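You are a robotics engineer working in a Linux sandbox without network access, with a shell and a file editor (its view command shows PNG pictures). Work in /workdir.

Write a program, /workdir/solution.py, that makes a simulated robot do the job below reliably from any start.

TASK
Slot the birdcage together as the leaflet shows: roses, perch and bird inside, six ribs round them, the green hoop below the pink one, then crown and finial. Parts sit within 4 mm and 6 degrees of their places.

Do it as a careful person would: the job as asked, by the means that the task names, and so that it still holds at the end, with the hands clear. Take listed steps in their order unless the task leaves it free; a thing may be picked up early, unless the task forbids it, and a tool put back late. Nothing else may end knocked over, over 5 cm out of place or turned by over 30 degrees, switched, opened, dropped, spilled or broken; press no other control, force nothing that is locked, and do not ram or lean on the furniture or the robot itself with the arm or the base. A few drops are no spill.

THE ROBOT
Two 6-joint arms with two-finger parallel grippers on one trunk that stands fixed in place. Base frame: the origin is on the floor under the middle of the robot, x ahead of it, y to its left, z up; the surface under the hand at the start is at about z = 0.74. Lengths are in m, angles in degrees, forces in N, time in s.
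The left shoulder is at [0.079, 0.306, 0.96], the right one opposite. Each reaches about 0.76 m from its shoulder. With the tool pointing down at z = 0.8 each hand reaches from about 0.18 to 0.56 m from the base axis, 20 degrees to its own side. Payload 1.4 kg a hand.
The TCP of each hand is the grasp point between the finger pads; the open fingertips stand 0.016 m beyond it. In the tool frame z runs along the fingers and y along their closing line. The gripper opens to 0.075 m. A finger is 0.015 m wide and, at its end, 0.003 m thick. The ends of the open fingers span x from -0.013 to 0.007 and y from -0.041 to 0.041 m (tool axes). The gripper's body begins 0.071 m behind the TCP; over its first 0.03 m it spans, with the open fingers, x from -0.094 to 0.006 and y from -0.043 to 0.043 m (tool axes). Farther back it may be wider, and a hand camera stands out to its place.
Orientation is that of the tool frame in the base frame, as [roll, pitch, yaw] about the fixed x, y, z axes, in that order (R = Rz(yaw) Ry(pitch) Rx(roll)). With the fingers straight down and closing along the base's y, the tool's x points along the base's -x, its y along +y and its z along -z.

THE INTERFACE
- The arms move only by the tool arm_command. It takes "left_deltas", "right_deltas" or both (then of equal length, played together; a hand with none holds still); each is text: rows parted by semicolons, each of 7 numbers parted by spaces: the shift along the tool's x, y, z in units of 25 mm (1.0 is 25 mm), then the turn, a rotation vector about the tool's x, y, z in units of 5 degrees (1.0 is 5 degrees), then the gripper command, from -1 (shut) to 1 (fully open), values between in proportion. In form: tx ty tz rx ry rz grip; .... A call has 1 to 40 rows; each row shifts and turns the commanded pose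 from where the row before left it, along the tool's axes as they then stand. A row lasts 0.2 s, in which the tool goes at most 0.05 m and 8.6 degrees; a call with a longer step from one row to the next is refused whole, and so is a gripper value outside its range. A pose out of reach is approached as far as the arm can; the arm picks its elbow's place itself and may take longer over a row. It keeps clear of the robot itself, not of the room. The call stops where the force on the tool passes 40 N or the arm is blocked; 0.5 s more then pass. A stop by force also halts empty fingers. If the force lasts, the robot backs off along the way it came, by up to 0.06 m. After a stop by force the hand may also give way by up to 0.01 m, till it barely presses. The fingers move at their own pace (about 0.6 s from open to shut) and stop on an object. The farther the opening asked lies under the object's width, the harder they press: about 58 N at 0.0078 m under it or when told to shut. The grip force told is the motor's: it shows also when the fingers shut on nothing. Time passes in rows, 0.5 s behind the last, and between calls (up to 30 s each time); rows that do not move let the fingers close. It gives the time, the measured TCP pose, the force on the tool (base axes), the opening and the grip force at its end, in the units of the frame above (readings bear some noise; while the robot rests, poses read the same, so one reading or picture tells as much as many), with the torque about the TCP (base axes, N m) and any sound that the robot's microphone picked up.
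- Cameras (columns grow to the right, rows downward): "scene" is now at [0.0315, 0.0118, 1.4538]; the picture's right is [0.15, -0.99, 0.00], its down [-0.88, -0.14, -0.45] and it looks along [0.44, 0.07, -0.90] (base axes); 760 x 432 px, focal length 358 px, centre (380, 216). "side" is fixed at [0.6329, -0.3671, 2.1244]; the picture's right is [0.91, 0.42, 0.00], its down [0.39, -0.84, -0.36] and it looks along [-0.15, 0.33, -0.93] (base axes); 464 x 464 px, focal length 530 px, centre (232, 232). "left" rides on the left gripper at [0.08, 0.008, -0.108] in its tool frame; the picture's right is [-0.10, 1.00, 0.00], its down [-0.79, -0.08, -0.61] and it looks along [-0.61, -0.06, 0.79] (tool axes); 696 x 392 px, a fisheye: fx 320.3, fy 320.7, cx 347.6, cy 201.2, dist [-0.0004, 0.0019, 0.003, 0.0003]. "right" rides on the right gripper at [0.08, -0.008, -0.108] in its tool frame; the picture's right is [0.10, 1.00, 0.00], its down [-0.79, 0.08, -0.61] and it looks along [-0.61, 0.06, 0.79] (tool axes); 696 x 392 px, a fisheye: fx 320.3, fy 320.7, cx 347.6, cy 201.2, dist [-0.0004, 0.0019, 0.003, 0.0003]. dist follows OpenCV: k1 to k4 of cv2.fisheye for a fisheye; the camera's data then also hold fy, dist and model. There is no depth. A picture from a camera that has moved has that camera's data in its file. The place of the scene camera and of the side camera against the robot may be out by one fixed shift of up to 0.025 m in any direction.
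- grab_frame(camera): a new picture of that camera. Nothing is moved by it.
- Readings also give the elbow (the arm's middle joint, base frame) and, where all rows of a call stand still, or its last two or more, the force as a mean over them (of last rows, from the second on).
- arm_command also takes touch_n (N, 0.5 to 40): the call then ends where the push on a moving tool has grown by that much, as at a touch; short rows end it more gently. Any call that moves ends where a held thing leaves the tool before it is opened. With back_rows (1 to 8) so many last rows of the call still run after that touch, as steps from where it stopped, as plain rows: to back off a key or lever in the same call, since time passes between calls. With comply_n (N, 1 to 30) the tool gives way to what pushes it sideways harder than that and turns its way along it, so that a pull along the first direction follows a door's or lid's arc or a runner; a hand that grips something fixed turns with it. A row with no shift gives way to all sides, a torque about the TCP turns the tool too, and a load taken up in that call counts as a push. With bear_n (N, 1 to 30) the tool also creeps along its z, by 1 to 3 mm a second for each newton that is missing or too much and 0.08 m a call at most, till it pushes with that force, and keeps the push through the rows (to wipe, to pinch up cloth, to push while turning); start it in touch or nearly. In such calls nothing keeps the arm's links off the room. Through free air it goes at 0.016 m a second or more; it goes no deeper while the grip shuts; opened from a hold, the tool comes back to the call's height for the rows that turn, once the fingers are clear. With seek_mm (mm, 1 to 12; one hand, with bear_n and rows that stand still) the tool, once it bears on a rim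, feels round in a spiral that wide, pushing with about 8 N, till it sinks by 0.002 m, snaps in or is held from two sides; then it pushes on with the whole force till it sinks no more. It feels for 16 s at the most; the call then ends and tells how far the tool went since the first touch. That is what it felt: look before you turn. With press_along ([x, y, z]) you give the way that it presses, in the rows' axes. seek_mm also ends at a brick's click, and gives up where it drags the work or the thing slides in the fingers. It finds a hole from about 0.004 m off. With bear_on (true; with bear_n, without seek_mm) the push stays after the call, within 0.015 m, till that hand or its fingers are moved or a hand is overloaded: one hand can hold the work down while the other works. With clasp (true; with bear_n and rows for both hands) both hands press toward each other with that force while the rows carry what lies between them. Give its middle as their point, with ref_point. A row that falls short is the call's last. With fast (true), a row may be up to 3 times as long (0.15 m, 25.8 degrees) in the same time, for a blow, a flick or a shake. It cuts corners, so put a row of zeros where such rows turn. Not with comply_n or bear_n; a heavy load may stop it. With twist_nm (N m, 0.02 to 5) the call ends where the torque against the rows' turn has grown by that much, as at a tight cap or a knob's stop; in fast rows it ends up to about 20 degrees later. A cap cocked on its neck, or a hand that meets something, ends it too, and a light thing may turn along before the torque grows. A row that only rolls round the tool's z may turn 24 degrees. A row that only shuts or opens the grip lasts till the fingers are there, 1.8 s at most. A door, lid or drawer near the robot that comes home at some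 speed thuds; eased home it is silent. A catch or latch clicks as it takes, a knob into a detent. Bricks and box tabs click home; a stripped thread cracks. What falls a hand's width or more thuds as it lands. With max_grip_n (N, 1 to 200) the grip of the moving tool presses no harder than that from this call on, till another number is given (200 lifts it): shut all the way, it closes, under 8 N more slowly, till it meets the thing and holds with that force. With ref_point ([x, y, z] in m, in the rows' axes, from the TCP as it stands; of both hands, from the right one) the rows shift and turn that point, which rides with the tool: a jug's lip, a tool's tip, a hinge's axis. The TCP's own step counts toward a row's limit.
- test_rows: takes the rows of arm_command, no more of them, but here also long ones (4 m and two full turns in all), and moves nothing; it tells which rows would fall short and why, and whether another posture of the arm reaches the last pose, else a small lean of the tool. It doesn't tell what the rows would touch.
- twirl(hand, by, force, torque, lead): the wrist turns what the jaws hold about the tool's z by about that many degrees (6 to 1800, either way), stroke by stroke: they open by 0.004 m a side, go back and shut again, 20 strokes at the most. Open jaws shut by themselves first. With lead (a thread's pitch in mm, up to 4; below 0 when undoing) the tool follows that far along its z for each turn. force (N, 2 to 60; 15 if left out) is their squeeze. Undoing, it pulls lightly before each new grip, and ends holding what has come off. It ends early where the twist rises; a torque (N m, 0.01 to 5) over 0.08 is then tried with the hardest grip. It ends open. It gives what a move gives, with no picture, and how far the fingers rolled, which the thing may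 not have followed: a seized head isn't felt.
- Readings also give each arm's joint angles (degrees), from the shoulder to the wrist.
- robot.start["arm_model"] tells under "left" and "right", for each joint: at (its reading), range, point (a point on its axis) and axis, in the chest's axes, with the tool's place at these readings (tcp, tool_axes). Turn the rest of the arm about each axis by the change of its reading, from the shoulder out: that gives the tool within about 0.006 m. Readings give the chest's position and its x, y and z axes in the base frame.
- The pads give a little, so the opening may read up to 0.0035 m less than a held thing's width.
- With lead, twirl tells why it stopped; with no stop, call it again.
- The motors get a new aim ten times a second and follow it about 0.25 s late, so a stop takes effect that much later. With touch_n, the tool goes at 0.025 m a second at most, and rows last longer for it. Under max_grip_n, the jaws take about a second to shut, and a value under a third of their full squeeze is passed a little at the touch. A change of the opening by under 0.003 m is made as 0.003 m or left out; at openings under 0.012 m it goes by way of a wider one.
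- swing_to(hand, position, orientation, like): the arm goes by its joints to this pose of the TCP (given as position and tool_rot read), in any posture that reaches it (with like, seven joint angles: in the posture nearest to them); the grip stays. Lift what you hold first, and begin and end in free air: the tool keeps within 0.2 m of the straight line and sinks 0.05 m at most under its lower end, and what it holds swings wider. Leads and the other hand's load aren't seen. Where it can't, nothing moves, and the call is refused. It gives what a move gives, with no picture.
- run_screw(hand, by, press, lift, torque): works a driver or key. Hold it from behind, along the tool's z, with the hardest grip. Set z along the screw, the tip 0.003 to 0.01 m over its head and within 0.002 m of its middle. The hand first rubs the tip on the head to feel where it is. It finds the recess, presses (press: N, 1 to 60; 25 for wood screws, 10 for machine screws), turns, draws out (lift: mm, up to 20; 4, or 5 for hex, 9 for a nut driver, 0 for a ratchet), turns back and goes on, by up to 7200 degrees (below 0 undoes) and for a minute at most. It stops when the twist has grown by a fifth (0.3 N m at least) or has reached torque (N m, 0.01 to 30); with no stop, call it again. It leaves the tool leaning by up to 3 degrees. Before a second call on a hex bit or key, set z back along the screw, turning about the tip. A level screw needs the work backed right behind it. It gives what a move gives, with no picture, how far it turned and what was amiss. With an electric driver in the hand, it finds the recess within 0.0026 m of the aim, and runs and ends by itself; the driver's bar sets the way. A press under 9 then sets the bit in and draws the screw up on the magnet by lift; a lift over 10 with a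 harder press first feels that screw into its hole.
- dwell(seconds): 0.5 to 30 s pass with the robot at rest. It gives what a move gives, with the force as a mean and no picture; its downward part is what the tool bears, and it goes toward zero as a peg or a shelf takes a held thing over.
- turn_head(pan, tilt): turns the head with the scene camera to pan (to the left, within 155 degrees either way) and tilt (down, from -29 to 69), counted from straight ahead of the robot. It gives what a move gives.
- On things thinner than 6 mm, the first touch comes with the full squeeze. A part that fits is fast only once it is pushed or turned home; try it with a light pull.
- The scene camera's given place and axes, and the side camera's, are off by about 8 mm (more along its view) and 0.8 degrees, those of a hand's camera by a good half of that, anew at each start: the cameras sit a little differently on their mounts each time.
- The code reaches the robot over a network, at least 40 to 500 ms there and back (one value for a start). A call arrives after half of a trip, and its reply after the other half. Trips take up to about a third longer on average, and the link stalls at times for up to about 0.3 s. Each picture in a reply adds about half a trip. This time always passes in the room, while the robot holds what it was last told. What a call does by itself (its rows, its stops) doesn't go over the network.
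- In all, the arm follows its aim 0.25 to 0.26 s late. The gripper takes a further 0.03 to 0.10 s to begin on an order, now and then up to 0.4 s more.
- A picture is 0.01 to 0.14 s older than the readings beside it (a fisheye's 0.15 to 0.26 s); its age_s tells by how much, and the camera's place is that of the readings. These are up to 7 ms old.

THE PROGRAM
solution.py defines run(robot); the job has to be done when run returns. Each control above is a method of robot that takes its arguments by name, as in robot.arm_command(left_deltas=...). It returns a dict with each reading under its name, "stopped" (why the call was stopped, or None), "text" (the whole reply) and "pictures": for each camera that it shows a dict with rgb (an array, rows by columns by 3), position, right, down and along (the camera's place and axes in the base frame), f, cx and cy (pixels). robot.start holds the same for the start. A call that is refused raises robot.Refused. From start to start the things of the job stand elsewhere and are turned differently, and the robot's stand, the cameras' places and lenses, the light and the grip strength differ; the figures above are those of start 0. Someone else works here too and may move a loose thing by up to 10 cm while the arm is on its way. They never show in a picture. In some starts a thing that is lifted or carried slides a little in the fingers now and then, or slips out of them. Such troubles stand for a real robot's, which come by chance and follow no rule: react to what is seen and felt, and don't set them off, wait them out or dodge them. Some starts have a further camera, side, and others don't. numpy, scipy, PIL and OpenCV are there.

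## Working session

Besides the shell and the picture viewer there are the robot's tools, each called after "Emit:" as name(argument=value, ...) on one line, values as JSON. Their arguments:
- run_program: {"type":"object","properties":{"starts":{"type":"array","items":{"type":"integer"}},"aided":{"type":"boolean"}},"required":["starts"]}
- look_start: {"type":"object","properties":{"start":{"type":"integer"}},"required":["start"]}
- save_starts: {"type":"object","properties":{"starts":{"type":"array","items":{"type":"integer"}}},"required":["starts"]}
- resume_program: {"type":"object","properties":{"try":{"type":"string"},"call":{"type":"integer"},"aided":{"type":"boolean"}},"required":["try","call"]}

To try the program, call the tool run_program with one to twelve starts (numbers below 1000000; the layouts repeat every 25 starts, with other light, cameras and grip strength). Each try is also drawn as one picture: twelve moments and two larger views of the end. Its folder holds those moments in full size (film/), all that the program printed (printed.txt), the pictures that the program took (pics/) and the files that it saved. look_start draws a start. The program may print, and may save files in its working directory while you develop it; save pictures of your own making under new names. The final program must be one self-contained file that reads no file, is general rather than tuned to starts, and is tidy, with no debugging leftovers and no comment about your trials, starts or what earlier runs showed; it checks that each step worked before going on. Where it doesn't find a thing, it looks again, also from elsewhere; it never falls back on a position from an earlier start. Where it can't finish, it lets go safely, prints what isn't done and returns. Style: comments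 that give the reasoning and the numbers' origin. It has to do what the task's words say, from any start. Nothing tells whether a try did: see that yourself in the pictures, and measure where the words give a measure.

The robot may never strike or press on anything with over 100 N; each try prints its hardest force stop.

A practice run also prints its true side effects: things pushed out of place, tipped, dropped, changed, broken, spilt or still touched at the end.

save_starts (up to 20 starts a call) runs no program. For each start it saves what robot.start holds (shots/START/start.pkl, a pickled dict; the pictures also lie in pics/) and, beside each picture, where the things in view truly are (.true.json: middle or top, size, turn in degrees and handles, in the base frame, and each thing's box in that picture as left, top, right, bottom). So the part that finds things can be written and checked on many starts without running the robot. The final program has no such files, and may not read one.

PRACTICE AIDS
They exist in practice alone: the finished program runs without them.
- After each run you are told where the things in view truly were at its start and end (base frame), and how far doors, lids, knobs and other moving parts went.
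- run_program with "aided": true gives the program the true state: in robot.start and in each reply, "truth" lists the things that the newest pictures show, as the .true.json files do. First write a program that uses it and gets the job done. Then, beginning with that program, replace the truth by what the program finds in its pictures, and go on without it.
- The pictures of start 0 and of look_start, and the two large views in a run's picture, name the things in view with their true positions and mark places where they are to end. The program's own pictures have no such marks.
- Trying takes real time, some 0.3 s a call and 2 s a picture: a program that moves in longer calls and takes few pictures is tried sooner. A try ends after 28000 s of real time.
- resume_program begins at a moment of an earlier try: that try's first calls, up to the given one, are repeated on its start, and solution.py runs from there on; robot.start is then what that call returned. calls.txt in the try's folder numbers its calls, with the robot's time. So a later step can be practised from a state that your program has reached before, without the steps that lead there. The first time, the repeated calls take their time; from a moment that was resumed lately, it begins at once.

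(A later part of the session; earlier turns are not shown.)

```bash
cd /workdir && sed -n 269,472p src/l_job.py
```

```text
        def fit(pivot, mm, degrees):
            T = tool @ nudged(hold.P, np.r_[0, 0, 0, 0, pivot, 0], Z * 7)
            spread = spread_at(spread_of(mm, degrees, tool[:3, :3]), T[:3, 3] - carry(tool, Z * 7))
            return fit_solid(part.solid, T, spread, views, known)

        def worth(f):
            return (f.support + f.weakest) / 2      # a view along the pads can't see a pivot, and mustn't outvote one that does

        def merit(f):
            return worth(f) - 0.07 - 0.004 * min(difference(part.kind, f.T, tool @ hold.P)[1], 25)

        loose = 0.5 if part.solid.radius > 50 else 1.0
        best = fit(0, [1.2, 0.7, 1.2], np.array([2, 3, 2]) * loose)
        if worth(best) < np.clip(hold.worth - 0.08, 0.55, 0.7):
            wider = [fit(pivot, [4, 1, 4], np.array([5, 9, 5]) * loose) for pivot in (0, -20 * loose, 20 * loose)]
            if max(f.support for f in [best, *wider]) < PRESENT:
                wider += [fit(pivot, [5, 1, 5], [6, 9, 6]) for pivot in (-90, -65, -40, -20, 20, 40, 65, 90)]
            best = max(wider, key=merit) if max(map(merit, wider)) > worth(best) else best
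        if best.support > 0.3 and best.count > 30:
            hold.P, hold.worth = inverse(tool) @ best.T, worth(best)
        part.T, hold.plain = tool @ hold.P, best.support > 0.3 or best.count < 60

    def check_sight(self):
        if not self.hold.plain:
            raise Trouble("it can't be made out how the %s lies in the fingers" % self.hold.part.kind)

    def close_on(self, part, stance):
        """From the stand-off, goes in along the fingers and shuts them. Returns the new hold."""
        rig, hand, tool = self.rig, stance.hand, stance.tool
        rig.settle(hand, stand_off(stance), 2.0)
        if rig.move(hand, tool, pace=5, touch_n=TOUCH) and np.linalg.norm(step_between(rig.tool(hand), tool)[:3]) > 3:
            rig.shift(hand, 25 * stance.away)
            raise Trouble("the %s hand met something on its way in to the %s" % (hand, part.kind))
        rig.settle(hand, tool, 1.5, tries=2)
        if carry(part.T, part.solid.all_corners)[:, 2].max() < 8:
            # A rib that lies flat is only 4 mm high, so the fingertips go right down onto the mat.
            rig.shift(hand, -Z * (rig.tool(hand)[2, 3] - tool[2, 3] + 2.5), pace=3, pressing=True)
        # Jaws that shut fast or hard on a small round thing can shoot it across the room; under 8 N they shut slowly.
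        for force in [200] if part.solid.radius > 50 else [7, 25 if part.kind == "bird" else 200]:
            rig.set_jaws(hand, 0, force)
            width = rig.opening(hand)
            if not 0.65 * stance.grasp.width - 0.9 < width < stance.grasp.width + 6:        # the pads give a little
                rig.set_jaws(hand, stance.opening)
                rig.shift(hand, STAND_OFF * stance.away)
                raise Trouble("the fingers shut to %.0f mm on the %s" % (width, part.kind))
        # Shutting draws the part and the hand together along the closing line.
        P = inverse(rig.tool(hand)) @ part.T
        off = (P @ inverse(inverse(tool) @ part.T))[1, 3]
        return Hold(hand, part, shifted(P, -Y * off), stance.grasp, width)

    def pick(self, part, stance):
        """Returns without the part if it turns out to lie otherwise than was planned for."""
        rig, hand, planned = self.rig, stance.hand, part.T
        self.make_room(hand, [stance.tool, stand_off(stance)])
        self.travel(hand, stand_off(stance), stance.opening)
        views, skin = [self.look(hand)], carry(planned, part.solid.skin(5.0))
        if unhidden(views[0], skin, views[0].screens).mean() < (0.15 if part.solid.radius > 50 else 0.6):
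            views[:0] = [self.look(OTHER[hand])] if self.watch(OTHER[hand], skin, [part], [rig.tool(hand), stance.tool]) else []
        if not self.sight(part, views):
            raise Trouble("the %s is no longer where it was" % part.kind)
        apart, turned = difference(part.kind, planned, part.T)
        if apart > 7 or turned > 12:
            return
        # The hand follows the part's shift and its turn about the vertical; a fitted lean is too unsure to follow.
        twin = min(twins(part.kind), key=lambda t: np.linalg.norm(step_between(planned, part.T @ t)[3:]))
        part.T, pads = part.T @ twin, carry(stance.tool, Z * 7)
        step = np.r_[carry(part.T @ inverse(planned), pads) - pads, 0, 0, step_between(planned, part.T)[5]]
        tool = nudged(stance.tool, step, pads)
        tools = moved([tool] * 4, np.outer(range(4), Z))
        gaps = self.room(part).clearance(hand, tools, stance.opening)
        if gaps.max() < 0.5:
            raise Trouble("the fingers have no room at the %s" % part.kind)
        tool = tools[np.argmax(gaps > min(2.0, gaps.max() - 0.3))]
        self.hold, part.place, part.views = self.close_on(part, stance._replace(tool=tool)), None, []
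        if rig.shift(hand, Z * max(PICK_LIFT, FREE[part.kind] if self.in_cage(part) else 0), pace=8):
            raise Trouble("the %s could not be lifted" % part.kind)
        self.measure()

    def let_go(self, stance):
        hand, self.hold.part.T = self.hold.hand, self.rig.tool(self.hold.hand) @ self.hold.P
        self.rig.set_jaws(hand, stance.opening)
        self.hold = None
        if self.rig.shift(hand, STAND_OFF * stance.away, pace=10):
            raise Trouble("the %s hand was stopped as it backed off" % hand)

    def hand_over(self, meeting):
        rig, hold, taker = self.rig, self.hold, meeting.taker
        part, grasp_pose = hold.part, inverse(meeting.giver_tool @ hold.P) @ taker.tool
        self.make_room(hold.hand, [meeting.giver_tool])
        self.travel(hold.hand, meeting.giver_tool)
        self.travel(taker.hand, stand_off(taker), taker.opening)
        planned = hold.P
        view = self.measure(taker.hand)[1]
        self.check_sight()
        if np.linalg.norm(carry(hold.P @ grasp_pose, Z * 7) - carry(planned @ grasp_pose, Z * 7)) > 6:
            return
        # What counts is where the part is as the taker sees it, whatever is amiss with either arm's place.
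        fit = fit_solid(part.solid, part.T, about_middle(part.solid, part.T, 2.5, 1), [view], self.things(part))
        part.T = fit.T if fit.support > PRESENT else part.T
        new_hold = self.close_on(part, taker._replace(tool=part.T @ grasp_pose))
        new_hold.rest = hold.rest
        rig.set_jaws(hold.hand, min(hold.width + SPARE, WIDEST))
        self.hold = new_hold
        if rig.shift(hold.hand, -STAND_OFF * rig.tool(hold.hand)[:3, 2], pace=10):
            raise Trouble("the %s hand was stopped as it backed off" % hold.hand)
        self.measure(hold.hand)
        self.park(hold.hand)

    def set_down(self, stance):
        hand, part = stance.hand, self.hold.part
        self.make_room(hand, [stance.tool, stand_off(stance)])
        self.travel(hand, shifted(stance.tool, Z * 15))
        self.measure()
        self.rig.shift(hand, -Z * (self.underside() + 0.5), pace=3, touch_n=TOUCH, pressing=True)
        if self.underside() > 10:
            raise Trouble("the %s doesn't come down onto the mat" % part.kind)
        self.let_go(stance)
        self.sight(part, [self.look(hand)])

    # -- Putting in ----------------------------------------------------------------------------

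    def push(self, height):
        """Lowers the held part from this height over its place, step by step; if it sticks, lifts it back.

        The arm strays by a millimetre as it sets off, and a peg sticks on a rim from that far off. So the hand goes
        6 mm in, which is 3 N on a peg that has stuck, and stirs. Whenever it stays too high it stirs once more, wider
        and further back, since a stuck peg skates the way that the fingers point."""
        rig, hand, kind = self.rig, self.hold.hand, self.hold.part.kind
        top, back = rig.reading(hand)[2, 3], -2 * rig.tool(hand)[:3, 2] * [1, 1, 0]
        circle, first = heading(np.arange(0, 361, 45)), height - ENTRY[kind] + 6

        def sunk():
            return top - rig.reading(hand)[2, 3]

        # A hoop that catches on a rib tilts in the fingers unfelt, so it is looked at before it goes far.
        last = height + 2.5 if kind in PEGGED else min(height + 2.5, first + 7)
        depths = np.linspace(first, last, int((last - first) / 8) + 2)
        for step, depth in zip(np.diff(depths, prepend=0), depths):
            stir = [*(2.5 * circle - Z * step), -Z * step] if depth == first else []
            rig.shift(hand, -Z * step, *stir, pace=2.5, pressing=True)
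            if sunk() < min(depth, height) - 3:
                rig.shift(hand, *(back + (4.5 if depth == first else 2.5) * circle), 0 * Z, pace=2.5, pressing=True)
                if sunk() < min(depth, height) - 3.5:
                    return rig.withdraw(hand, Z * sunk())

    def insert(self, number, stance):
        """Lowers the held part into its place, measuring before and after each push, and lets go once it is home."""
        rig, hold, hand = self.rig, self.hold, stance.hand
        part, kind, place = hold.part, hold.part.kind, stance.tool @ inverse(stance.grasp.G)
        entry, bearer, twin = ENTRY[kind], self.filling(BEARER.get(kind)), inverse(self.target(number)) @ place
        tip = -Z * entry * (kind in PEGGED)
        poses = [shifted(stance.tool, Z * (entry + 2)), stance.tool, stand_off(stance), shifted(stance.tool, Z * FREE[kind])]
        self.make_room(hand, poses)
        self.travel(hand, poses[-1])
        near_tip = part.solid.skin(5.0)[part.solid.skin(5.0)[:, 2] < 12]
        watched = self.watch(OTHER[hand], carry(shifted(place, Z * (entry + 2)), near_tip), [part], poses)
        watchers = [OTHER[hand]] * watched

        def tool_for(height, aside=np.zeros(3)):
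            R = (place @ inverse(hold.P))[:3, :3]
            if kind in ROUND:
                R = swing((rig.tool(hand) @ hold.P)[:3, 2], Z) @ rig.tool(hand)[:3, :3]
            return pose(R, place[:3, 3] + Z * height + aside - R @ hold.P[:3, 3])

        def give_up(why):
            self.failed += [rig.tool(watcher) for watcher in watchers]      # it may be in the way, or see badly from there
            if rig.blocked:
                with contextlib.suppress(Trouble):
                    self.park(OTHER[hand])
            rig.withdraw(hand, Z * (max(FREE[kind] - height, 0) + 2 * rig.force(hand)))     # the arm gives 2 mm a newton
            raise Trouble("the %s %s" % (kind, why))

        pushes = corrections = presses = centrings = 0
        rig.blocked = False
        for _ in range(20):
            views = self.measure(*watchers)
            self.follow_cage(views)
            if bearer:
                fit = self.refit(bearer, views, [1, 1, 0.3], 1)
                bearer.T = fit.T if fit.support > PRESENT else bearer.T
            place = self.target(number) @ twin
            height, off = part.T[2, 3] - place[2, 3], (carry(part.T, tip) - place[:3, 3]) * [1, 1, 0]
            lean, aside = difference(kind, place, part.T)[1], heading(140.0 * pushes) * 1.2 * (pushes >= 2)
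            is_in = height < entry - 3 and np.linalg.norm(off) < (6 if height < 2.5 else 4)
            if not hold.plain:
                give_up("can't be made out in the fingers")
            elif is_in and height < (2.5 if presses else 1.3):
                # The ribs have play in their slots, so what rests on them is drawn to the middle before it is let go.
                drift = (part.T - rig.floor)[:3, 3] * [1, 1, 0]
                if kind in ("rose", "perch", "bird", "rib") or centrings == 2 or np.linalg.norm(drift) < 1.4:
                    break
                centrings += 1
                rig.shift(hand, -1.2 * drift, pace=2, pressing=True)
            elif rig.blocked:
                give_up("is out of reach as it is held")
            elif pushes + presses >= 6 or lean > 15:
                give_up("doesn't go into its place")
            elif rig.force(hand) > 2 * TOUCH or corrections >= 2 and height > entry + 6:
                give_up("meets something over its place")
            elif is_in:
                presses += 1
                rig.move(hand, tool_for(-2.5), pace=3, touch_n=2 * TOUCH, pressing=True)
            elif height < entry + 0.5:
```

View /workdir/runs/018_start62/film.png

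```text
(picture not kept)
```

```bash
cd /workdir && cat tools/lg.sh && cat dev.py | sed -n 1,140p
```

```text
#!/bin/bash
# lg.sh RUN START from_call to_call : log between two call numbers
awk -v a=$3 -v b=$4 '{ if (match($0,/#[0-9]+ /)) n=substr($0,RSTART+1,RLENGTH-2)+0; if (n>=a && n<=b) print substr($0,7,'${5:-150}') }' /workdir/runs/$(printf %03d $1)_start$2/log.txt | sed 's/  */ /g'
"""Development harness: loads src, records every call."""
import glob,pickle,time,sys,os,traceback
os.environ['OMP_NUM_THREADS']='1'; os.environ['OPENBLAS_NUM_THREADS']='1'
for _f in sorted(glob.glob('/workdir/src/*.py')): exec(compile(open(_f).read(),_f,'exec'))
cv2.setNumThreads(1)
np.set_printoptions(precision=1,suppress=True,linewidth=200)
_log=open('log.txt','a'); _t0=time.time()
def log(*a):
    print('%5.0f'%(time.time()-_t0),*[('%.2f'%x if isinstance(x,(float,np.floating)) else x) for x in a],file=_log,flush=True)
_print=print
def print(*a,**k):
    _print(*a,**k)
    if 'file' not in k: log('PRINT',*a)
class Recorder:
    def __init__(s,robot): s._r=robot; s.start=robot.start; s.Refused=robot.Refused; s.calls=0; s.shots=0; s.last=robot.start; s.truth=robot.start.get('truth'); s.f=open('calls.pkl','ab')
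    def __getattr__(s,name):
        def call(**k):
            r=getattr(s._r,name)(**k); s.calls+=1
            if r.get('truth'): s.truth=r['truth']
            pickle.dump((name,k,{a:b for a,b in r.items() if a not in('pictures','text')}),s.f); s.f.flush()
            if name=='grab_frame':
                s.shots+=1; s.pic=r['pictures'][k['camera']]
            elif name!='test_rows':
                s.last=r; h='left' if 'left_deltas' in k else 'right'
                o={a:b for a,b in k.items() if not a.endswith('deltas')}
                snd=[l for l in r['text'].split('\n') if 'sound' in l.lower() or 'heard' in l.lower()]
                log('     #%d'%s.calls,name[:3],h[0],k.get(h+'_deltas','').count(';')+1,o or '','F',np.array(r[h+'_wrist_force']).round(0),'w %.1f/%.0fN'%(r[h+'_grip_width']*1000,r[h+'_grip_force']),r['stopped'] or '',*snd,*['SHORT %s'%v for x,v in r.items() if 'reach' in x],*['LEANT '+x for x in r if 'leant' in x])
            return r
        return call
JOB=None
def th(T): z=T[:3,2]; return '%d/%d/r%d'%(round(angle_between(z,-Z)),round(np.degrees(np.arctan2(z[1],z[0]))),round(T[2,0]*10))
def gs(s): return '%s w%s @%s %s open %s c%.1f'%(s.hand[0],s.grasp and s.grasp.width,s.grasp and carry(s.grasp.G,Z*7).round().astype(int).tolist(),th(s.tool) if s.tool is not None else '',s.opening,s.cost)
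def ps(T): return 'None' if T is None else '%s tilt %.1f yaw %.1f'%(T[:3,3],angle_between(T[:3,2],Z),np.degrees(np.arctan2(T[1,0],T[0,0]))) + (' axis %.0f'%np.degrees(np.arctan2(T[1,2],T[0,2])) if T[2,2]<.95 else '')
_look=Rig.look
def look(self,cam,things=()):
    before=self.tool(cam) if cam in HANDS else None; b0=self.anchor; v=_look(self,cam,things); r=self.robot; v.n=r.shots
    pic=dict(r.pic); pic['rgb']=np.asarray(pic['rgb'],np.uint8)
    pickle.dump(dict(pic=pic,cam=cam,read={k:x for k,x in r.last.items() if k not in('pictures','text')},T=v.T,tool=getattr(v,'tool',None),located=v.located,white=self.white[cam],opening=getattr(v,'opening',0),board=self.board,floor=self.floor,truth=r.truth,call=r.calls,
        screens=[(round(self.opening(h)),self.tool(h)) for h in HANDS],arms=v.arms,parts=[(p.kind,p.T,p.place) for p in JOB.parts],hold=JOB.hold and (JOB.hold.hand,JOB.parts.index(JOB.hold.part),JOB.hold.P)),open('shot%03d.pkl'%r.shots,'wb'))
    log('     #%d'%r.calls,'shot',r.shots,cam[0],'NOT LOCATED' if not v.located else '' if before is None else step_between(before,v.tool),'' if b0 is self.anchor else 'BOARD MOVED %s'%step_between(b0,self.anchor)); return v
Rig.look=look
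def wrap(name,before=None,after=None):
    f=getattr(Job,name)
    def g(self,*a,**k):
        if before: log('  '+name,before(self,*a,**k))
        r=f(self,*a,**k)
        if after: log('   ='+name,after(self,r,*a,**k))
        return r
    setattr(Job,name,g)
def save(J,tag):
    g=J.rig; h=J.hold
    d=dict(calls=g.robot.calls,shots=g.robot.shots,rig={k:v for k,v in vars(g).items() if k not in('robot','first_views','finger_views','error','reply')},reply={k:v for k,v in g.reply.items() if k!='pictures'},
      error={k:vars(e) for k,e in g.error.items()},parts=[{k:v for k,v in vars(p).items() if k not in('solid','views')} for p in J.parts],hold=h and dict(vars(h),part=J.parts.index(h.part)),
      job={k:v for k,v in vars(J).items() if k not in('rig','hold','parts')})
    pickle.dump(d,open('state%04d.pkl'%g.robot.calls,'wb')); return '%s [state %d] t=%.0f'%(tag,g.robot.calls,g.reply['clock'])
def restore(path,robot):
    global JOB
    d=pickle.load(open(path,'rb')); J=JOB=Job.__new__(Job); g=J.rig=Rig.__new__(Rig); vars(g).update({'anchor':d['rig']['board'],'blocked':False,**d['rig']}); g.robot=robot; g.reply=robot.last=d['reply']; g.first_views=[]; g.finger_views={h:[None]*4 for h in HANDS}
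    robot.calls,robot.shots=d['calls'],d['shots']; g.error={}; vars(J).update(d['job'])
    for k,e in d['error'].items(): g.error[k]=ArmError.__new__(ArmError); vars(g.error[k]).update(e)
    J.parts=[Part(p['kind']) for p in d['parts']]
    for p,q in zip(J.parts,d['parts']): vars(p).update(q)
    J.hold=None
    if d['hold']: J.hold=Hold.__new__(Hold); vars(J.hold).update(d['hold']); J.hold.part=J.parts[d['hold']['part']]
    return J
_init=Job.__init__
def init(self,robot):
    global JOB
    JOB=self; _init(self,robot); log('board',ps(self.rig.board))
Job.__init__=init
_n=[None]
def mark(J,n):
    if n!=_n[0]: _n[0]=n; log('FILL',n,PLACES[n][0],'t=%.0f'%J.rig.reply['clock'])
    return save(J,'')
wrap('fetch',mark); wrap('pass_on',mark); wrap('audit',lambda J:save(J,''))
_refit=Job.refit
def refit(J,p,*a):
    f=_refit(J,p,*a); log('   =refit',p.kind,'sup %.2f n %d'%(f.support,f.count),'off',(f.T-PLACES[p.place][1])[:3,3] if p.place is not None else '',np.round(difference(p.kind,PLACES[p.place][1],f.T)[1],1) if p.place is not None else ps(f.T)); return f
Job.refit=refit
wrap('pick',lambda J,p,s:'%s at %s: %s'%(p.kind,ps(p.T),gs(s)))
wrap('sight',None,lambda J,r,p,v:'%s %s'%(r,ps(p.T)))
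wrap('hand_over',lambda J,m:'giver %s %s taker %s c%.1f'%(th(m.giver_tool),m.giver_tool[:3,3].round(),gs(m.taker),m.cost))
wrap('set_down',lambda J,s:gs(s)); wrap('put_down',lambda J:'')
wrap('insert',lambda J,n,s:gs(s))
wrap('search',lambda J,kind=None,earlier=():kind,lambda J,r,*a,**k:'lost %s'%[p.kind for p in J.lost()])
wrap('watch',None,lambda J,r,h,*a:'%s %s %s'%(r,th(J.rig.tool(h)),J.rig.tool(h)[:3,3].round()))
_measure=Job.measure
def measure(J,*w):
    P=J.hold.P; r=_measure(J,*w); h=J.hold; kind=h.part.kind; T=h.part.T
    n=next((k for k in range(len(PLACES)) if not J.filling(k)),0); tip=carry(T,-Z*ENTRY[kind]*(kind in PEG_DEPTH or kind=='rib'))-J.target(n)[:3,3]
    log('   =measure sup %.2f dP %s'%(h.worth,step_between(P,h.P)),'tip %s h %.1f lean %s'%(tip[:2],T[2,3]-J.target(n)[2,3],(turn_of(swing(Z,T[:3,2]))[:2] if kind in ROUND else min((step_between(J.target(n)@t,T)[3:] for t in twins(kind)),key=np.linalg.norm))) if np.hypot(*tip[:2])<25 else ps(T))
    return r
Job.measure=measure
_fc=Job.follow_cage
def follow_cage(J,v):
    f=J.rig.floor; _fc(J,v)
    if J.rig.floor is not f: log('   CAGE MOVED',ps(J.rig.floor))
Job.follow_cage=follow_cage
_gr=grow_route
def grow_route(*a):
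    r=_gr(*a); log('   RRT',r and len(r),r and '%.0f deg'%np.abs(np.diff(r,axis=0)).max(1).sum()); return r
wrap('push',lambda J,h:h)
wrap('verify',None,lambda J,r,p,n,v:'%s off %s'%(p.kind,np.round(difference(p.kind,J.target(n),p.T),1)))
```

```bash
cd /workdir && bash tools/lg.sh 018 62 4500 5705 170 | head -230
```

```text
tools/lg.sh: line 3: printf: 018: invalid octal number
awk: fatal: cannot open file `/workdir/runs/001_start62/log.txt' for reading: No such file or directory
```

```bash
cd /workdir && sed -n 4500,5705p /dev/null; awk '$1>=4359 && $1<=5705' runs/018_start62/log.txt | cut -c7-175 | sed 's/  */ /g' | head -220
```

```text
 =refit pink hoop sup 0.90 n 376 off [ 1.3 -1.5 113.5] tilt 0.2 yaw 0.1
 =verify pink hoop off [0.8 0.3]
FILL 13 crown t=896
 fetch [state 453] t=896
 pick crown at [-142.8 -178.8 0. ] tilt 0.0 yaw 0.0: r w55 @[-2, 0, 12] 20/75/r-3 open 73 c2.7
 #454 arm r 13 F [ 0. -0. -0.] w 72.6/0N 
 #455 shot 182 r [ 0.1 -0.6 -0.1 -0. 0.1 -0.1] 
 =sight True [-142.8 -179.1 0. ] tilt 0.0 yaw 0.0
 #456 arm r 8 {'touch_n': 10} F [-0. -0. 5.] w 72.5/0N 
 #457 arm r 1 {'max_grip_n': 7} F [-1. 1. 6.] w 54.2/7N 
 #458 arm r 1 {'max_grip_n': 200} F [-2. -0. 4.] w 53.8/55N 
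 #459 arm r 4 F [-0. 0. -1.] w 53.6/54N 
 #460 shot 183 r [-0.2 0. -0.2 0. 0. -0. ] 
 =measure sup 0.86 dP [ 1.5 0. -0.8 -0.1 1.5 0.3] [-144.2 -180.6 28.2] tilt 1.6 yaw -0.2
 pass_on [state 460] t=910
 insert r w55 @[0, -1, 12] 22/30/r-4 open 73 c1.7
 #461 arm l 16 F [ 1. -0. 0.] w 22.1/0N 
 #462 arm r 12 F [1. 0. 1.] w 53.6/54N 
 #463 arm l 27 F [-1. 0. 0.] w 22.1/0N 
 =watch True 60/-105/r-9 [-66. 87. 249.]
 #464 shot 184 r [ 0.5 -0.3 0.6 0.1 -0. -0. ] 
 #465 shot 185 l [-0.3 -0. 0.2 -0. 0.1 -0. ] 
 =measure sup 0.76 dP [-1.1 0. 0.8 0.5 -1.9 0.1] tip [0.8 1.1] h 23.8 lean [ 0.4 -1.5]
 #466 arm r 4 {'touch_n': 15.0} F [-3. -1. -2.] w 53.6/54N 
 #467 arm r 1 F [-3. -2. -2.] w 53.6/54N 
 #468 shot 186 r [ 0.1 0.3 0.2 0.1 -0. 0. ] 
 #469 shot 187 l [ 0.2 -0. 0.2 -0. -0. 0. ] 
 =measure sup 0.77 dP [ 0.1 0. -0.2 -0.2 0. 0.7] tip [-0.1 0.5] h 12.5 lean [0.4 0.1]
 push 12.46
 #470 arm r 10 F [3. 1. 1.] w 53.6/54N 
 #471 arm r 3 F [ 0. -1. 5.] w 53.6/54N 
 #472 shot 188 r [ 0.1 -0.6 0. -0.1 0. -0.1] 
 #473 shot 189 l [-0. -0. 0. -0. 0. -0.] 
 =measure sup 0.73 dP [-0.3 -0. 0.5 0.4 -0.5 0.2] tip [ 0.9 -0.4] h -0.2 lean [ 0.1 -0.5]
 #474 arm r 1 {'max_grip_n': 200} F [ 1. -0. 1.] w 72.6/0N 
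 #475 arm r 4 F [-2. 0. -0.] w 72.6/0N 
 #476 shot 190 r [-0.1 0.4 -0.5 -0. 0.1 0. ] 
 #477 shot 191 l [-0. 0. 0. -0. 0. -0.] 
 =refit crown sup 0.80 n 243 off [ 1. -2.1 179.9] tilt 0.4 yaw -46.4
 =verify crown off [0.8 0.4]
FILL 14 finial t=944
 fetch [state 477] t=944
 pick finial at [-220.1 -85.3 2. ] tilt 0.0 yaw 0.0: r w16 @[-2, 0, 16] 30/150/r5 open 34 c1.6
 #478 arm r 23 F [ 0. 0. -0.] w 33.6/0N 
 #479 shot 192 r [ 1.4 -0.4 -1.6 -0. -0. 0.1] 
 =sight True [-220.5 -84.5 2. ] tilt 0.0 yaw 0.0
 #480 arm r 8 {'touch_n': 10} F [1. 1. 1.] w 33.6/0N 
 #481 arm r 1 {'max_grip_n': 7} F [-1. -0. 0.] w 15.5/6N 
 #482 arm r 1 {'max_grip_n': 200} F [ 0. -0. 1.] w 14.6/57N 
 #483 arm r 4 F [-0. 0. -1.] w 14.6/57N 
 #484 shot 193 r [ 0.2 -0.1 -0.3 0. 0. -0.1] 
 =measure sup 0.79 dP [-0.7 0.3 -0.2 -0.1 -0.4 -0.1] [-220.9 -84.4 31.5] tilt 0.4 yaw 0.1
 pass_on [state 484] t=960
 insert r w16 @[-2, 1, 16] 30/90/r5 open 34 c3.4
 #485 arm r 12 F [ 0. -1. 0.] w 14.6/57N 
 #486 arm l 3 F [ 3. -0. 0.] w 22.1/0N 
 =watch True 60/-90/r-9 [ -5. 78. 272.]
 #487 shot 194 r [ 0.3 -0.8 1.2 -0. -0.1 -0. ] 
 #488 shot 195 l NOT LOCATED 
 =measure sup 0.91 dP [ 1.5 -0.1 -1.4 0.4 0.4 0.3] tip [ 0.1 -0.8] h 20.1 lean [0.2 0.3]
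 =refit crown sup 0.99 n 111 off [ 1.2 -2. -0.5] 0.60
 #489 arm r 3 {'touch_n': 15.0} F [1. 1. 0.] w 14.6/57N 
 #490 arm r 1 F [ 2. 0. -1.] w 14.6/57N 
 #491 shot 196 r [ 0.1 -0.3 -0.5 -0. 0.1 0. ] 
 #492 shot 197 l NOT LOCATED 
 =measure sup 0.95 dP [ 1.1 -0.4 -1.2 0.2 0.5 0.3] tip [-0.2 0.3] h 11.2 lean [0.8 0.5]
 =refit crown sup 0.99 n 116 off [ 1.3 -2.1 -0.6] 0.90
 push 11.28
 #493 arm r 10 F [0. 0. 0.] w 14.6/57N 
 #494 arm r 2 F [ 2. -1. 4.] w 14.6/57N 
 #495 arm r 8 F [ 1. -1. 4.] w 14.6/57N 
 #496 arm r 3 F [1. 0. 0.] w 14.6/57N 
 #497 shot 198 r [-0.1 0.3 0. 0. -0. 0. ] 
 #498 shot 199 l NOT LOCATED 
 =measure sup 0.96 dP [ 1. -0.2 -0.7 0.4 1.4 0.2] tip [0.4 5.2] h 12.2 lean [3.6 0.4]
 =refit crown sup 0.98 n 113 off [ 2. 1. -0.7] 1.00
 #499 arm r 4 {'touch_n': 15.0} F [-2. -0. -0.] w 14.6/57N 
 #500 arm r 1 F [ 2. 0. -1.] w 14.6/57N 
 #501 arm r 1 F [3. 1. 1.] w 14.6/57N 
 #502 shot 200 r [ 0.1 -0.2 -0.1 -0.1 -0.1 0.1] 
 #503 shot 201 l NOT LOCATED 
 =measure sup 0.96 dP [ 0.7 -0.1 -0.4 0.2 1.1 0.2] tip [-0.7 0.2] h 11.3 lean [0.8 0.1]
 =refit crown sup 0.98 n 119 off [ 2.1 -0.1 -0.8] 1.40
 #504 arm r 1 {'touch_n': 15.0} F [2. 0. 1.] w 14.6/57N 
 #505 shot 202 r [-0.1 0. 0.1 0. 0.1 -0.1] 
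 #506 shot 203 l NOT LOCATED 
 =measure sup 0.96 dP [ 0.3 0. -0.5 -0.2 -0.2 -0.1] tip [0. 0.2] h 10.9 lean [ 0.1 -0.2]
 =refit crown sup 0.97 n 119 off [ 2.7 -1.3 -0.7] 1.70
 push 10.84
 #507 arm r 12 F [2. 0. 3.] w 14.6/57N 
 #508 arm r 20 F [ 1. -1. 4.] w 14.6/57N 
 #509 arm r 2 F [ 3. -0. 0.] w 14.4/57N 
 #510 shot 204 r [ 0. 0.1 -0.1 0. 0. -0. ] 
 #511 shot 205 l NOT LOCATED 
 =measure sup 0.97 dP [ 0.3 -0. -0.1 0.1 0.5 0. ] tip [1. 5.6] h 11.5 lean [ 2.1 -0.6]
 =refit crown sup 0.98 n 118 off [ 3.7 2.1 -0.7] 2.00
 #512 arm r 2 {'touch_n': 15.0} F [-2. 0. -0.] w 14.4/57N 
 #513 shot 206 r [ 0.1 0.1 0.1 0. -0. -0. ] 
 #514 shot 207 l NOT LOCATED 
 =measure sup 0.97 dP [ 0.2 -0.1 -0.2 0. 0.3 0. ] tip [ 0.1 -0.8] h 11.7 lean [ 0.5 -0.1]
 =refit crown sup 0.96 n 118 off [ 3.8 -0.6 -0.6] 2.60
 #515 arm r 1 {'touch_n': 15.0} F [-2. -0. -1.] w 14.4/57N 
 #516 arm r 1 F [-3. 1. -1.] w 14.4/57N 
 #517 shot 208 r [ 0. 0.6 0. 0.1 -0. 0.1] 
 #518 shot 209 l NOT LOCATED 
 =measure sup 0.97 dP [-0.2 0.1 -0.4 -0.3 -1.3 -0.2] tip [ 0. -0.9] h 10.8 lean [-1.4 -0.3]
 =refit crown sup 0.96 n 119 off [ 4. -2.7 -0.5] 3.10
 #519 arm r 1 {'touch_n': 15.0} F [-1. 1. -0.] w 14.4/57N 
 #520 arm r 1 F [-0. 0. 1.] w 14.4/57N 
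 #521 arm r 1 F [ 2. -0. 0.] w 14.6/57N 
 #522 shot 210 r [-0. -0.5 -0.3 -0.1 0. -0.1] 
 #523 shot 211 l NOT LOCATED 
 =measure sup 0.95 dP [ 0.2 -0.1 -0.2 0.1 0.1 0.2] tip [-0.7 -1.1] h 10.4 lean [0.1 0.4]
 =refit crown sup 0.97 n 119 off [ 3.8 -5.1 -0.5] 3.50
 #524 arm r 1 {'touch_n': 15.0} F [ 1. -0. 1.] w 14.6/57N 
 #525 shot 212 r [-0.1 0.3 0. 0. 0. 0. ] 
 #526 shot 213 l NOT LOCATED 
 =measure sup 0.96 dP [ 0.1 -0.1 -0.1 0.2 -0. 0.1] tip [-0.5 -0.7] h 10.1 lean [0.1 0.4]
 =refit crown sup 0.98 n 119 off [ 3.8 -7.4 -0.5] 3.90
 #527 arm r 1 {'touch_n': 15.0} F [1. 0. 0.] w 14.6/58N 
 #528 arm r 1 F [-2. 1. -0.] w 14.6/57N 
 #529 shot 214 r [-0. -0.2 0.2 -0. -0. -0. ] 
 #530 shot 215 l NOT LOCATED 
 =measure sup 0.96 dP [ 0.1 -0. -0.1 0. 0.1 0.1] tip [ 0.4 -1.5] h 11.3 lean [0.2 0.1]
 =refit crown sup 0.98 n 114 off [ 4.6 -10.8 -0.5] 4.30
 #531 arm r 2 {'touch_n': 15.0} F [-1. 1. -0.] w 14.6/58N 
 #532 arm r 1 F [ 2. -0. 1.] w 14.6/57N 
 #533 arm r 1 F [-1. 0. -1.] w 14.6/57N 
 #534 shot 216 r [-0.1 0.2 0.1 0. 0. 0. ] 
 #535 shot 217 l NOT LOCATED 
 =measure sup 0.96 dP [ 0. -0. -0.1 -0. -0.1 0.1] tip [-0.3 -0.8] h 11.3 lean [-0.1 -0.2]
 =refit crown sup 0.96 n 115 off [ 4.6 -13.4 -0.4] 4.60
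 #536 arm r 1 {'touch_n': 15.0} F [-1. 1. -1.] w 14.6/58N 
 #537 arm r 1 F [1. 0. 1.] w 14.6/57N 
 #538 arm r 1 F [2. 0. 1.] w 14.6/57N 
 #539 shot 218 r [-0. 0.1 0.1 0. 0. -0. ] 
 #540 shot 219 l [ 1.3 0.5 -0. 0.1 -0.1 0.2] 
 =measure sup 0.47 dP [-0. 0.2 0.5 -0.4 1.1 -0.1] tip [-0. -0.3] h 9.9 lean [ 1.3 -0.4]
 CAGE MOVED [ 0.9 -6.2 0. ] tilt 0.0 yaw -0.8
 =refit crown sup 0.92 n 208 off [ 3.9 -16.6 0.5] 0.90
 push 8.91
 #541 arm r 9 F [ 3. -0. 4.] w 14.6/58N 
 #542 arm r 2 F [ 1. -1. 4.] w 14.6/57N 
 #543 shot 220 r [ 0.6 -0.2 0.9 0.1 -0.1 -0.1] 
 #544 shot 221 l [ 0.1 0. 0. -0. 0. 0. ] 
 =measure sup 0.60 dP [-2.7 1.7 4.4 -4.3 2.6 -0.3] tip [3.6 5.5] h -1.4 lean [ 5.4 -5. ]
 CAGE MOVED [0.4 0.7 0. ] tilt 0.0 yaw -2.5
 =refit crown sup 0.55 n 215 off [ 3.9 -8.4 -0.5] 2.70
 #545 arm r 9 F [ 1. -3. 7.] w 14.6/57N 
 #546 shot 222 r [ 0.4 -0.3 0.2 -0. -0.1 -0. ] 
 #547 shot 223 l NOT LOCATED 
 =measure sup 0.97 dP [ 0.5 0. -0.9 -0.4 -0.9 0. ] tip [1.5 8.7] h 0.2 lean [ 3.8 -6.3]
 =refit crown sup 0.24 n 116 off [ 4.1 -5.2 -0.5] 2.70
 #548 arm r 4 F [-2. -0. 0.] w 14.6/57N 
 #549 shot 224 r [-0.8 0.2 -0.7 -0. 0.2 0.1] 
 #550 shot 225 l NOT LOCATED 
 =measure sup 0.95 dP [ 0.5 -0. -0.6 -0.2 0.2 -0.1] tip [1.4 9. ] h 10.1 lean [ 3.8 -6.1]
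 CAGE MOVED [ 1.1 -2. 0. ] tilt 0.0 yaw -0.3
 =refit crown sup 0.20 n 104 off [ 4.2 -8.7 -0.6] 2.70
 #551 arm r 6 {'touch_n': 15.0} F [-2. -0. -2.] w 14.6/57N 
 #552 arm r 1 F [-1. 0. 0.] w 14.6/58N 
 #553 shot 226 r [ 0.6 -0.5 0.1 -0.1 -0.1 -0.1] 
 #554 shot 227 l [-0.1 -0. -0. -0. 0. -0. ] 
 =measure sup 0.54 dP [-1.8 -0.8 1.8 2.4 -1.9 1.4] tip [ 0. -1.] h 8.5 lean [-2.1 2.7]
 =refit crown sup 0.91 n 215 off [ 1.3 -3.6 -1.4] 3.70
 #555 arm r 4 {'touch_n': 15.0} F [2. 0. 0.] w 14.6/58N 
 #556 arm r 1 F [ 0. -0. -0.] w 14.6/58N 
 #557 arm r 1 F [0. 1. 0.] w 14.6/58N 
 #558 shot 228 r [-0.3 -0.2 -0.3 -0.1 0. 0.1] 
 #559 shot 229 l NOT LOCATED 
 =measure sup 0.96 dP [ 1. 0.2 -0.7 -0.2 2.2 -0.1] tip [-0. 2.1] h 10.9 lean [ 2.2 -0.3]
 =refit crown sup 0.99 n 117 off [ 0.8 -3.3 -1.7] 4.50
 push 11.18
 #560 arm r 10 F [ 0. -0. 1.] w 14.6/57N 
 #561 arm r 2 F [ 1. -0. 4.] w 14.6/58N 
 #562 shot 230 r [ 0.1 0.3 0.4 0.1 -0.1 -0. ] 
 #563 shot 231 l NOT LOCATED 
 =measure sup 0.95 dP [ 0.5 0.1 -0.6 -0.3 0.2 -0.1] tip [1.5 5.3] h 2.3 lean [ 3.3 -0.8]
 =refit crown sup 0.99 n 123 off [ 1.5 0.9 -2.4] 5.40
 #564 arm r 3 {'touch_n': 20} F [-3. -1. 3.] w 14.6/58N 
 #565 shot 232 r [ 0.2 0. 0.4 0.1 -0. -0.1] 
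 #566 shot 233 l NOT LOCATED 
 =measure sup 0.95 dP [ 0.5 -0.1 -0.8 -0.3 -0.3 -0.1] tip [1.1 2.7] h 3.8 lean [ 1. -0.8]
 =refit crown sup 0.98 n 124 off [ 2. 2.4 -2.7] 5.80
 #567 arm r 1 {'touch_n': 20} F [ 1. -2. 7.] w 14.6/58N 
 #568 arm r 8 F [-0. -1. -0.] w 14.6/58N 
PRINT Trying again, as the finial doesn't come to stand over its place
 pass_on [state 568] t=1074
 #569 shot 234 r [-0.1 -0.4 -0.6 -0.1 0.1 0. ] 
 =measure sup 0.97 dP [ 0.4 -0.1 -0.8 -0.2 -0.7 -0. ] tip [-0.1 5.3] h 31.2 lean [ 0.5 -0.5]
 insert r w16 @[-1, 0, 11] 25/-38/r4 open 34 c5.6
```

```bash
cd /workdir && awk '$1>=4850 && $1<=6400' runs/018_start59/log.txt | cut -c7-175 | sed 's/  */ /g' | head -190
```

```text
 #518 arm r 15 F [ 0. -0. 1.] w 53.1/46N 
 #519 arm l 12 F [-1. 0. -0.] w 22.1/0N 
 =watch True 48/-74/r-7 [-39. 111. 287.]
 #520 shot 207 r [ 0.5 -0.8 0.2 0. -0. -0.2] 
 #521 shot 208 l [-0.4 0.4 0.7 -0.1 0.1 -0. ] 
 =measure sup 0.79 dP [-0.4 0. 0.3 -0.1 -0.3 0.2] tip [-0.5 2.2] h 22.1 lean [0.3 0.1]
 #522 arm r 2 {'touch_n': 15.0} F [1. 0. 0.] w 53.1/47N 
 #523 arm r 1 F [ 1. 0. -1.] w 53.1/46N 
 #524 arm r 1 F [-1. -0. -2.] w 53.1/46N 
 #525 shot 209 r [-0.4 0.8 0. 0. 0. 0.2] 
 #526 shot 210 l [ 0.1 0.3 0.1 -0. -0. 0. ] 
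 =measure sup 0.77 dP [-0.2 0. 0.5 0.1 -0. -0.1] tip [0.2 1.2] h 12.0 lean [ 0.1 -0.2]
 push 12.05
 #527 arm r 13 F [ 2. 0. -1.] w 53.1/47N 
 #528 arm r 3 F [1. 1. 3.] w 53.1/46N 
 #529 shot 211 r [ 0.3 -0.7 0.1 -0.1 -0. -0.1] 
 #530 shot 212 l [ 0.1 0.3 0.2 -0. -0. 0. ] 
 =measure sup 0.77 dP [-0.1 0.1 0.1 -0.8 0. 0.2] tip [ 1.3 -0.2] h -1.1 lean [0.3 0.4]
 #531 arm r 1 {'max_grip_n': 200} F [ 0. 1. -0.] w 73.1/0N 
 #532 arm r 4 F [ 2. 1. -1.] w 73.1/0N 
 #533 shot 213 r [ 0.4 -0.3 -0.5 -0. 0. -0.1] 
 #534 shot 214 l [ 0. 0.1 0. -0. -0. -0. ] 
 =refit crown sup 0.82 n 212 off [ 1.7 -0.1 179.2] tilt 0.5 yaw -30.0
 =verify crown off [1.9 0.5]
FILL 14 finial t=993
 fetch [state 534] t=993
 pick finial at [-227. -220.9 2. ] tilt 0.0 yaw 0.0: r w16 @[-2, 0, 16] 30/180/r5 open 34 c1.2
 #535 arm r 19 F [-1. 0. 1.] w 34.0/0N 
 #536 shot 215 r [ 2.3 0.8 -1. 0. -0.3 0.2] 
 =sight True [-227.7 -219.4 2. ] tilt 0.0 yaw 0.0
 #537 arm r 1 F [0. 0. 0.] w 34.0/0N 
 #538 arm r 8 {'touch_n': 10} F [-0. -0. 1.] w 34.0/0N 
 #539 arm r 1 {'max_grip_n': 7} F [ 0. 0. -1.] w 15.1/11N 
 #540 arm r 1 {'max_grip_n': 200} F [ 0. -1. 0.] w 14.5/50N 
 #541 arm r 4 F [ 0. -1. -1.] w 14.5/50N 
 #542 shot 216 r [-0.1 0.1 -0.8 -0.1 0.1 -0.1] 
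 =measure sup 0.82 dP [-0.1 -0.4 -1.5 0.4 2.5 0.4] [-227.8 -219.9 31.6] tilt 2.8 yaw -0.3
 pass_on [state 542] t=1009
 insert r w16 @[-3, 0, 16] 27/89/r5 open 34 c4.3
 #543 arm r 15 F [ 0. -0. 2.] w 14.5/50N 
 #544 arm l 3 F [ 0. -1. -1.] w 22.1/0N 
 =watch True 60/-90/r-9 [ -8. 82. 270.]
 #545 shot 217 r [ 0.6 -1.2 1.3 -0. -0.1 -0.1] 
 #546 shot 218 l NOT LOCATED 
 =measure sup 0.98 dP [ 1. -0.2 -0.8 1.2 1.6 0.6] tip [ 1.9 -1.2] h 19.8 lean [1.4 1.3]
 =refit crown sup 0.97 n 114 off [ 1.9 -0.3 -1. ] 0.80
 #547 arm r 2 {'touch_n': 15.0} F [ 4. -0. 1.] w 14.5/50N 
 #548 arm r 1 F [-1. -0. 1.] w 14.5/50N 
 #549 shot 219 r [ 0.1 -0.1 0.2 0.1 -0. 0. ] 
 #550 shot 220 l NOT LOCATED 
 =measure sup 0.96 dP [ 0.3 0.2 -0.7 -0.3 -0.8 -0.1] tip [0.1 0.1] h 11.9 lean [-0.5 -0.1]
 =refit crown sup 0.94 n 119 off [ 1.6 0.5 -0.9] 0.90
 push 11.77
 #551 arm r 13 F [1. 0. 2.] w 14.5/50N 
 #552 arm r 2 F [2. 0. 6.] w 14.5/50N 
 #553 arm r 8 F [1. 0. 6.] w 14.5/50N 
 #554 shot 221 r [ 0.2 0. 0.7 0.2 0. -0. ] 
 #555 shot 222 l NOT LOCATED 
 =measure sup 0.94 dP [ 0.5 -0. -0.8 -0.4 -0.5 -0.2] tip [2.6 3.2] h 5.0 lean [ 1. -1.3]
 =refit crown sup 0.97 n 120 off [ 4.9 2.3 -0.8] 0.90
 #556 arm r 2 {'touch_n': 20} F [-0. -0. 5.] w 14.5/51N 
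 #557 shot 223 r [-0.4 0.4 0.1 0. 0. 0. ] 
 #558 shot 224 l NOT LOCATED 
 =measure sup 0.95 dP [ 0.5 -0.1 -0.6 -0.3 -0.2 -0.2] tip [0.7 3.6] h 5.8 lean [ 1.6 -0.9]
 CAGE MOVED [2.1 3.2 0. ] tilt 0.0 yaw -0.6
 =refit crown sup 0.95 n 120 off [ 6.5 4.6 -0.8] 1.50
 #559 arm r 3 F [-1. 1. -1.] w 14.5/50N 
 #560 shot 225 r [-0.6 0.1 -0.9 -0.1 0.1 0.1] 
 #561 shot 226 l NOT LOCATED 
 =measure sup 0.97 dP [ 0.4 -0.1 -0.2 0.3 0.7 0.1] tip [-2.2 0.6] h 9.7 lean [ 2.2 -0.3]
 =refit crown sup 0.96 n 119 off [ 4.7 3.5 -0.8] 2.20
 #562 arm r 2 {'touch_n': 15.0} F [-2. -2. -1.] w 14.5/50N 
 #563 arm r 1 F [-1. -1. 0.] w 14.5/49N 
 #564 shot 227 r [ 0.9 -0.5 0.3 -0.1 -0.1 -0.1] 
 #565 shot 228 l NOT LOCATED 
 =measure sup 0.96 dP [ 0.1 0.1 -0.6 -0.5 -0.7 -0.2] tip [ 0.9 -1.1] h 11.5 lean [-1. -0.5]
 =refit crown sup 0.97 n 118 off [ 5.6 0.7 -0.8] 2.60
 #566 arm r 1 {'touch_n': 15.0} F [-2. -0. -0.] w 14.5/50N 
 #567 arm r 1 F [-1. 0. 0.] w 14.5/50N 
 #568 shot 229 r [-0.6 0.6 -0.2 0. 0.1 0.1] 
 #569 shot 230 l NOT LOCATED 
 =measure sup 0.96 dP [ 0.3 -0. -0.1 0.3 0.6 0.1] tip [-0.4 0.5] h 10.5 lean [0.6 0.6]
 CAGE MOVED [0.7 0.4 0. ] tilt 0.0 yaw 0.5
 =refit crown sup 0.98 n 119 off [ 5.2 -0.9 -0.8] 2.80
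 #570 arm r 1 {'touch_n': 15.0} F [-0. 0. -2.] w 14.5/50N 
 #571 arm r 1 F [ 4. -0. 1.] w 14.5/50N 
 #572 shot 231 r [-0.3 -0.1 -0.7 -0. 0.1 0. ] 
 #573 shot 232 l NOT LOCATED 
 =measure sup 0.92 dP [ 0.2 -0. -0.2 0.1 0.2 0.1] tip [-0.6 0.5] h 10.1 lean [0.3 0.2]
 =refit crown sup 0.96 n 120 off [ 4.8 -2.8 -0.5] 3.10
 #574 arm r 1 {'touch_n': 15.0} F [ 0. -0. -0.] w 14.5/50N 
 #575 shot 233 r [ 0.1 0.2 0.2 0. -0. -0. ] 
 #576 shot 234 l NOT LOCATED 
 =measure sup 0.96 dP [ 0. -0. -0.1 0.1 -0. -0. ] tip [ 0.3 -0. ] h 10.1 lean [0.3 0.2]
 =refit crown sup 0.96 n 119 off [ 5.2 -5.2 -0.5] 3.30
 #577 arm r 1 {'touch_n': 15.0} F [-0. 1. -0.] w 14.5/50N 
 #578 arm r 1 F [-1. -1. -1.] w 14.5/50N 
 #579 shot 235 r [ 0.2 -0. 0.1 -0. -0. 0. ] 
 #580 shot 236 l NOT LOCATED 
 =measure sup 0.94 dP [ 0.1 -0.1 -0.1 0.2 0. 0.1] tip [-0.3 0.1] h 10.3 lean [-0.1 0.3]
 =refit crown sup 0.90 n 115 off [ 5.4 -7.9 -0.5] 3.00
 #581 arm r 1 {'touch_n': 15.0} F [1. 1. 0.] w 14.5/49N 
 #582 shot 237 r [-0.1 0.2 -0. 0. 0. 0. ] 
 #583 shot 238 l NOT LOCATED 
 =measure sup 0.94 dP [-0. -0. -0. 0.2 -0.2 -0. ] tip [-0.4 -0.3] h 10.4 lean [-0.2 0.1]
 =refit crown sup 0.93 n 114 off [ 5.6 -10.5 -0.5] 3.00
 push 10.32
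 #584 arm r 13 F [2. 1. 3.] w 14.5/50N 
 #585 arm r 20 F [1. 1. 3.] w 14.5/50N 
 #586 arm r 2 F [-0. 0. -1.] w 14.5/50N 
 #587 shot 239 r [-0.2 0.2 -0.1 -0. 0. 0.1] 
 #588 shot 240 l NOT LOCATED 
 =measure sup 0.95 dP [ 0. -0.1 -0.1 0.1 -0. -0.1] tip [0.9 4.4] h 11.3 lean [0.8 0. ]
 =refit crown sup 0.96 n 113 off [ 6.9 -8.4 -0.5] 3.10
 #589 arm r 1 {'touch_n': 15.0} F [-3. 1. -0.] w 14.5/50N 
 #590 shot 241 r [ 0.2 0. 0.1 0.1 -0. -0. ] 
 #591 shot 242 l NOT LOCATED 
 =measure sup 0.96 dP [-0.3 0.3 -0.1 -0.3 -0.8 -0.3] tip [ 0.8 -1.4] h 11.3 lean [-0.4 -0.5]
 =refit crown sup 0.83 n 119 off [ 6.1 -7. -0.9] 4.20
 #592 arm r 1 {'touch_n': 15.0} F [ 0. -0. 1.] w 14.5/50N 
 #593 arm r 1 F [-0. -0. 1.] w 14.5/50N 
 #594 arm r 1 F [1. 1. 1.] w 14.5/50N 
 #595 shot 243 r [ 0.2 -0.3 -0.1 -0.1 -0. -0.1] 
 #596 shot 244 l NOT LOCATED 
 =measure sup 0.95 dP [-0. 0. -0.1 -0.1 -0.5 -0.1] tip [ 0.5 -2.3] h 9.4 lean [-0.7 -0.3]
 =refit crown sup 0.87 n 121 off [ 4.6 -6.5 -1.4] 5.40
 #597 arm r 1 {'touch_n': 15.0} F [1. 0. 0.] w 14.5/50N 
 #598 arm r 1 F [1. 0. 0.] w 14.5/50N 
 #599 arm r 1 F [-2. 0. -0.] w 14.5/50N 
 #600 shot 245 r [ 0.1 -0.2 0.2 -0. -0. -0. ] 
 #601 shot 246 l NOT LOCATED 
 =measure sup 0.98 dP [ 0.1 0. -0.1 -0.2 -0. -0.1] tip [ 0.7 -1.3] h 11.6 lean [ 0.1 -0.3]
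 =refit crown sup 0.92 n 123 off [ 3.2 -5.9 -1.7] 6.30
 #602 arm r 1 {'touch_n': 15.0} F [2. 0. 0.] w 14.5/50N 
 #603 shot 247 r [ 0.1 -0.3 -0.1 -0. 0. -0. ] 
 #604 shot 248 l NOT LOCATED 
 =measure sup 0.98 dP [-0. 0.1 -0. -0.2 -0.2 0.1] tip [ 0. -1.7] h 10.1 lean [-0.1 -0.4]
 =refit crown sup 0.92 n 124 off [ 0.9 -5.6 -1.9] 6.90
 #605 arm r 1 {'touch_n': 15.0} F [ 1. -0. 0.] w 14.5/49N 
 #606 arm r 1 F [-2. 0. -1.] w 14.5/50N 
 #607 shot 249 r [ 0.2 0.1 -0.2 -0. -0.1 0. ] 
 #608 shot 250 l NOT LOCATED 
 =measure sup 0.97 dP [ 0.2 -0. -0. -0.1 0.3 -0. ] tip [ 0.8 -1.1] h 10.5 lean [ 0.2 -0. ]
 =refit crown sup 0.91 n 123 off [-0.5 -5.4 -1.9] 7.00
 push 10.47
 #609 arm r 13 F [ 3. -0. 2.] w 14.5/50N 
 #610 arm r 20 F [2. 0. 2.] w 14.5/50N 
 #611 arm r 2 F [-2. -0. -1.] w 14.5/50N 
 #612 shot 251 r [-0.5 0.1 -0.2 -0. 0.1 0.1] 
 #613 shot 252 l NOT LOCATED 
 =measure sup 0.93 dP [ 0.1 -0.1 -0.2 -0.3 -0.1 -0.1] tip [4.4 2.1] h 10.3 lean [ 1.8 -0.2]
 =refit crown sup 0.96 n 121 off [ 2. -3.6 -2. ] 6.80
 #614 arm r 2 {'touch_n': 15.0} F [ 2. -0. 1.] w 14.5/49N 
 #615 arm r 1 F [-2. -0. -0.] w 14.5/50N 
 #616 shot 253 r [ 0.3 -0. 0.4 0. -0. -0.1] 
 #617 shot 254 l NOT LOCATED 
 =measure sup 0.95 dP [ 0.1 0.1 -0.2 -0. -0.2 -0.1] tip [1. 1.4] h 11.2 lean [-0.1 -0.1]
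 =refit crown sup 0.98 n 121 off [ 1.9 -3.2 -2.4] 7.20
 push 11.62
 #618 arm r 13 F [1. 0. 4.] w 14.5/50N 
 #619 arm r 20 F [ 0. -0. 4.] w 14.5/50N 
 #620 arm r 3 F [-3. -0. -1.] w 14.5/50N 
 #621 shot 255 r [-0.2 -0. -0.3 0. 0.1 0. ] 
 #622 shot 256 l NOT LOCATED 
 =measure sup 0.94 dP [ 0.2 -0.1 -0.1 0.2 0.4 0.1] tip [0.5 3.6] h 10.9 lean [1.5 0.2]
 =refit crown sup 0.96 n 120 off [ 1.8 -0.7 -2.5] 7.10
 #623 arm r 3 F [ 2. -0. 0.] w 14.5/50N 
PRINT Trying again, as the finial has turned too far in the fingers
 pass_on [state 623] t=1116
 #624 shot 257 r [ 0.2 0.2 -0. 0. -0.1 0. ] 
 =measure sup 0.97 dP [ 0. 0. -0.3 -0.2 -0.3 -0.1] tip [0.9 1.1] h 24.3 lean [ 1.2 -0.1]
 set_down r w16 @[-2, 1, 9] 28/-30/r5 open 34 c2.0
 #625 arm l 23 F [2. 1. 1.] w 22.1/0N 
 #626 arm r 36 F [-1. 0. 2.] w 14.5/50N 
 #627 shot 258 r [ 0.2 0.2 -3.4 -0.6 0.2 -0.1] 
 =measure sup 0.88 dP [-0.5 0.3 0.6 -0. -0.3 -0.1] [-85.3 109.7 19.6] tilt 0.7 yaw 150.0
 #628 arm r 5 {'touch_n': 10} F [-3. -0. 6.] w 14.5/50N 
 #629 arm r 1 {'max_grip_n': 200} F [-1. -1. 0.] w 33.6/0N 
 #630 arm r 4 F [ 1. 0. -2.] w 33.6/0N 
 #631 shot 259 r [ 0.8 -0.5 -1. 0. -0. -0. ] 
 =sight True [-84.4 109.7 14.5] tilt 0.0 yaw 0.0
 audit [state 631] t=1138
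 #632 arm l 14 F [ 4. -2. 2.] w 22.1/0N 
 =watch True 24/-89/r-4 [ -6. 70. 230.]
 #633 shot 260 l [-0.6 0.2 -0.2 0. 0. -0.1] 
 RRT None None
 RRT 6 148 deg
 #634 arm r 28 F [ 2. -0. 1.] w 33.6/0N 
 =watch True 12/44/r-2 [ 48. -84. 221.]
 #635 shot 261 r [-0.3 -0.8 -0.5 -0.1 0.1 -0.1] 
```

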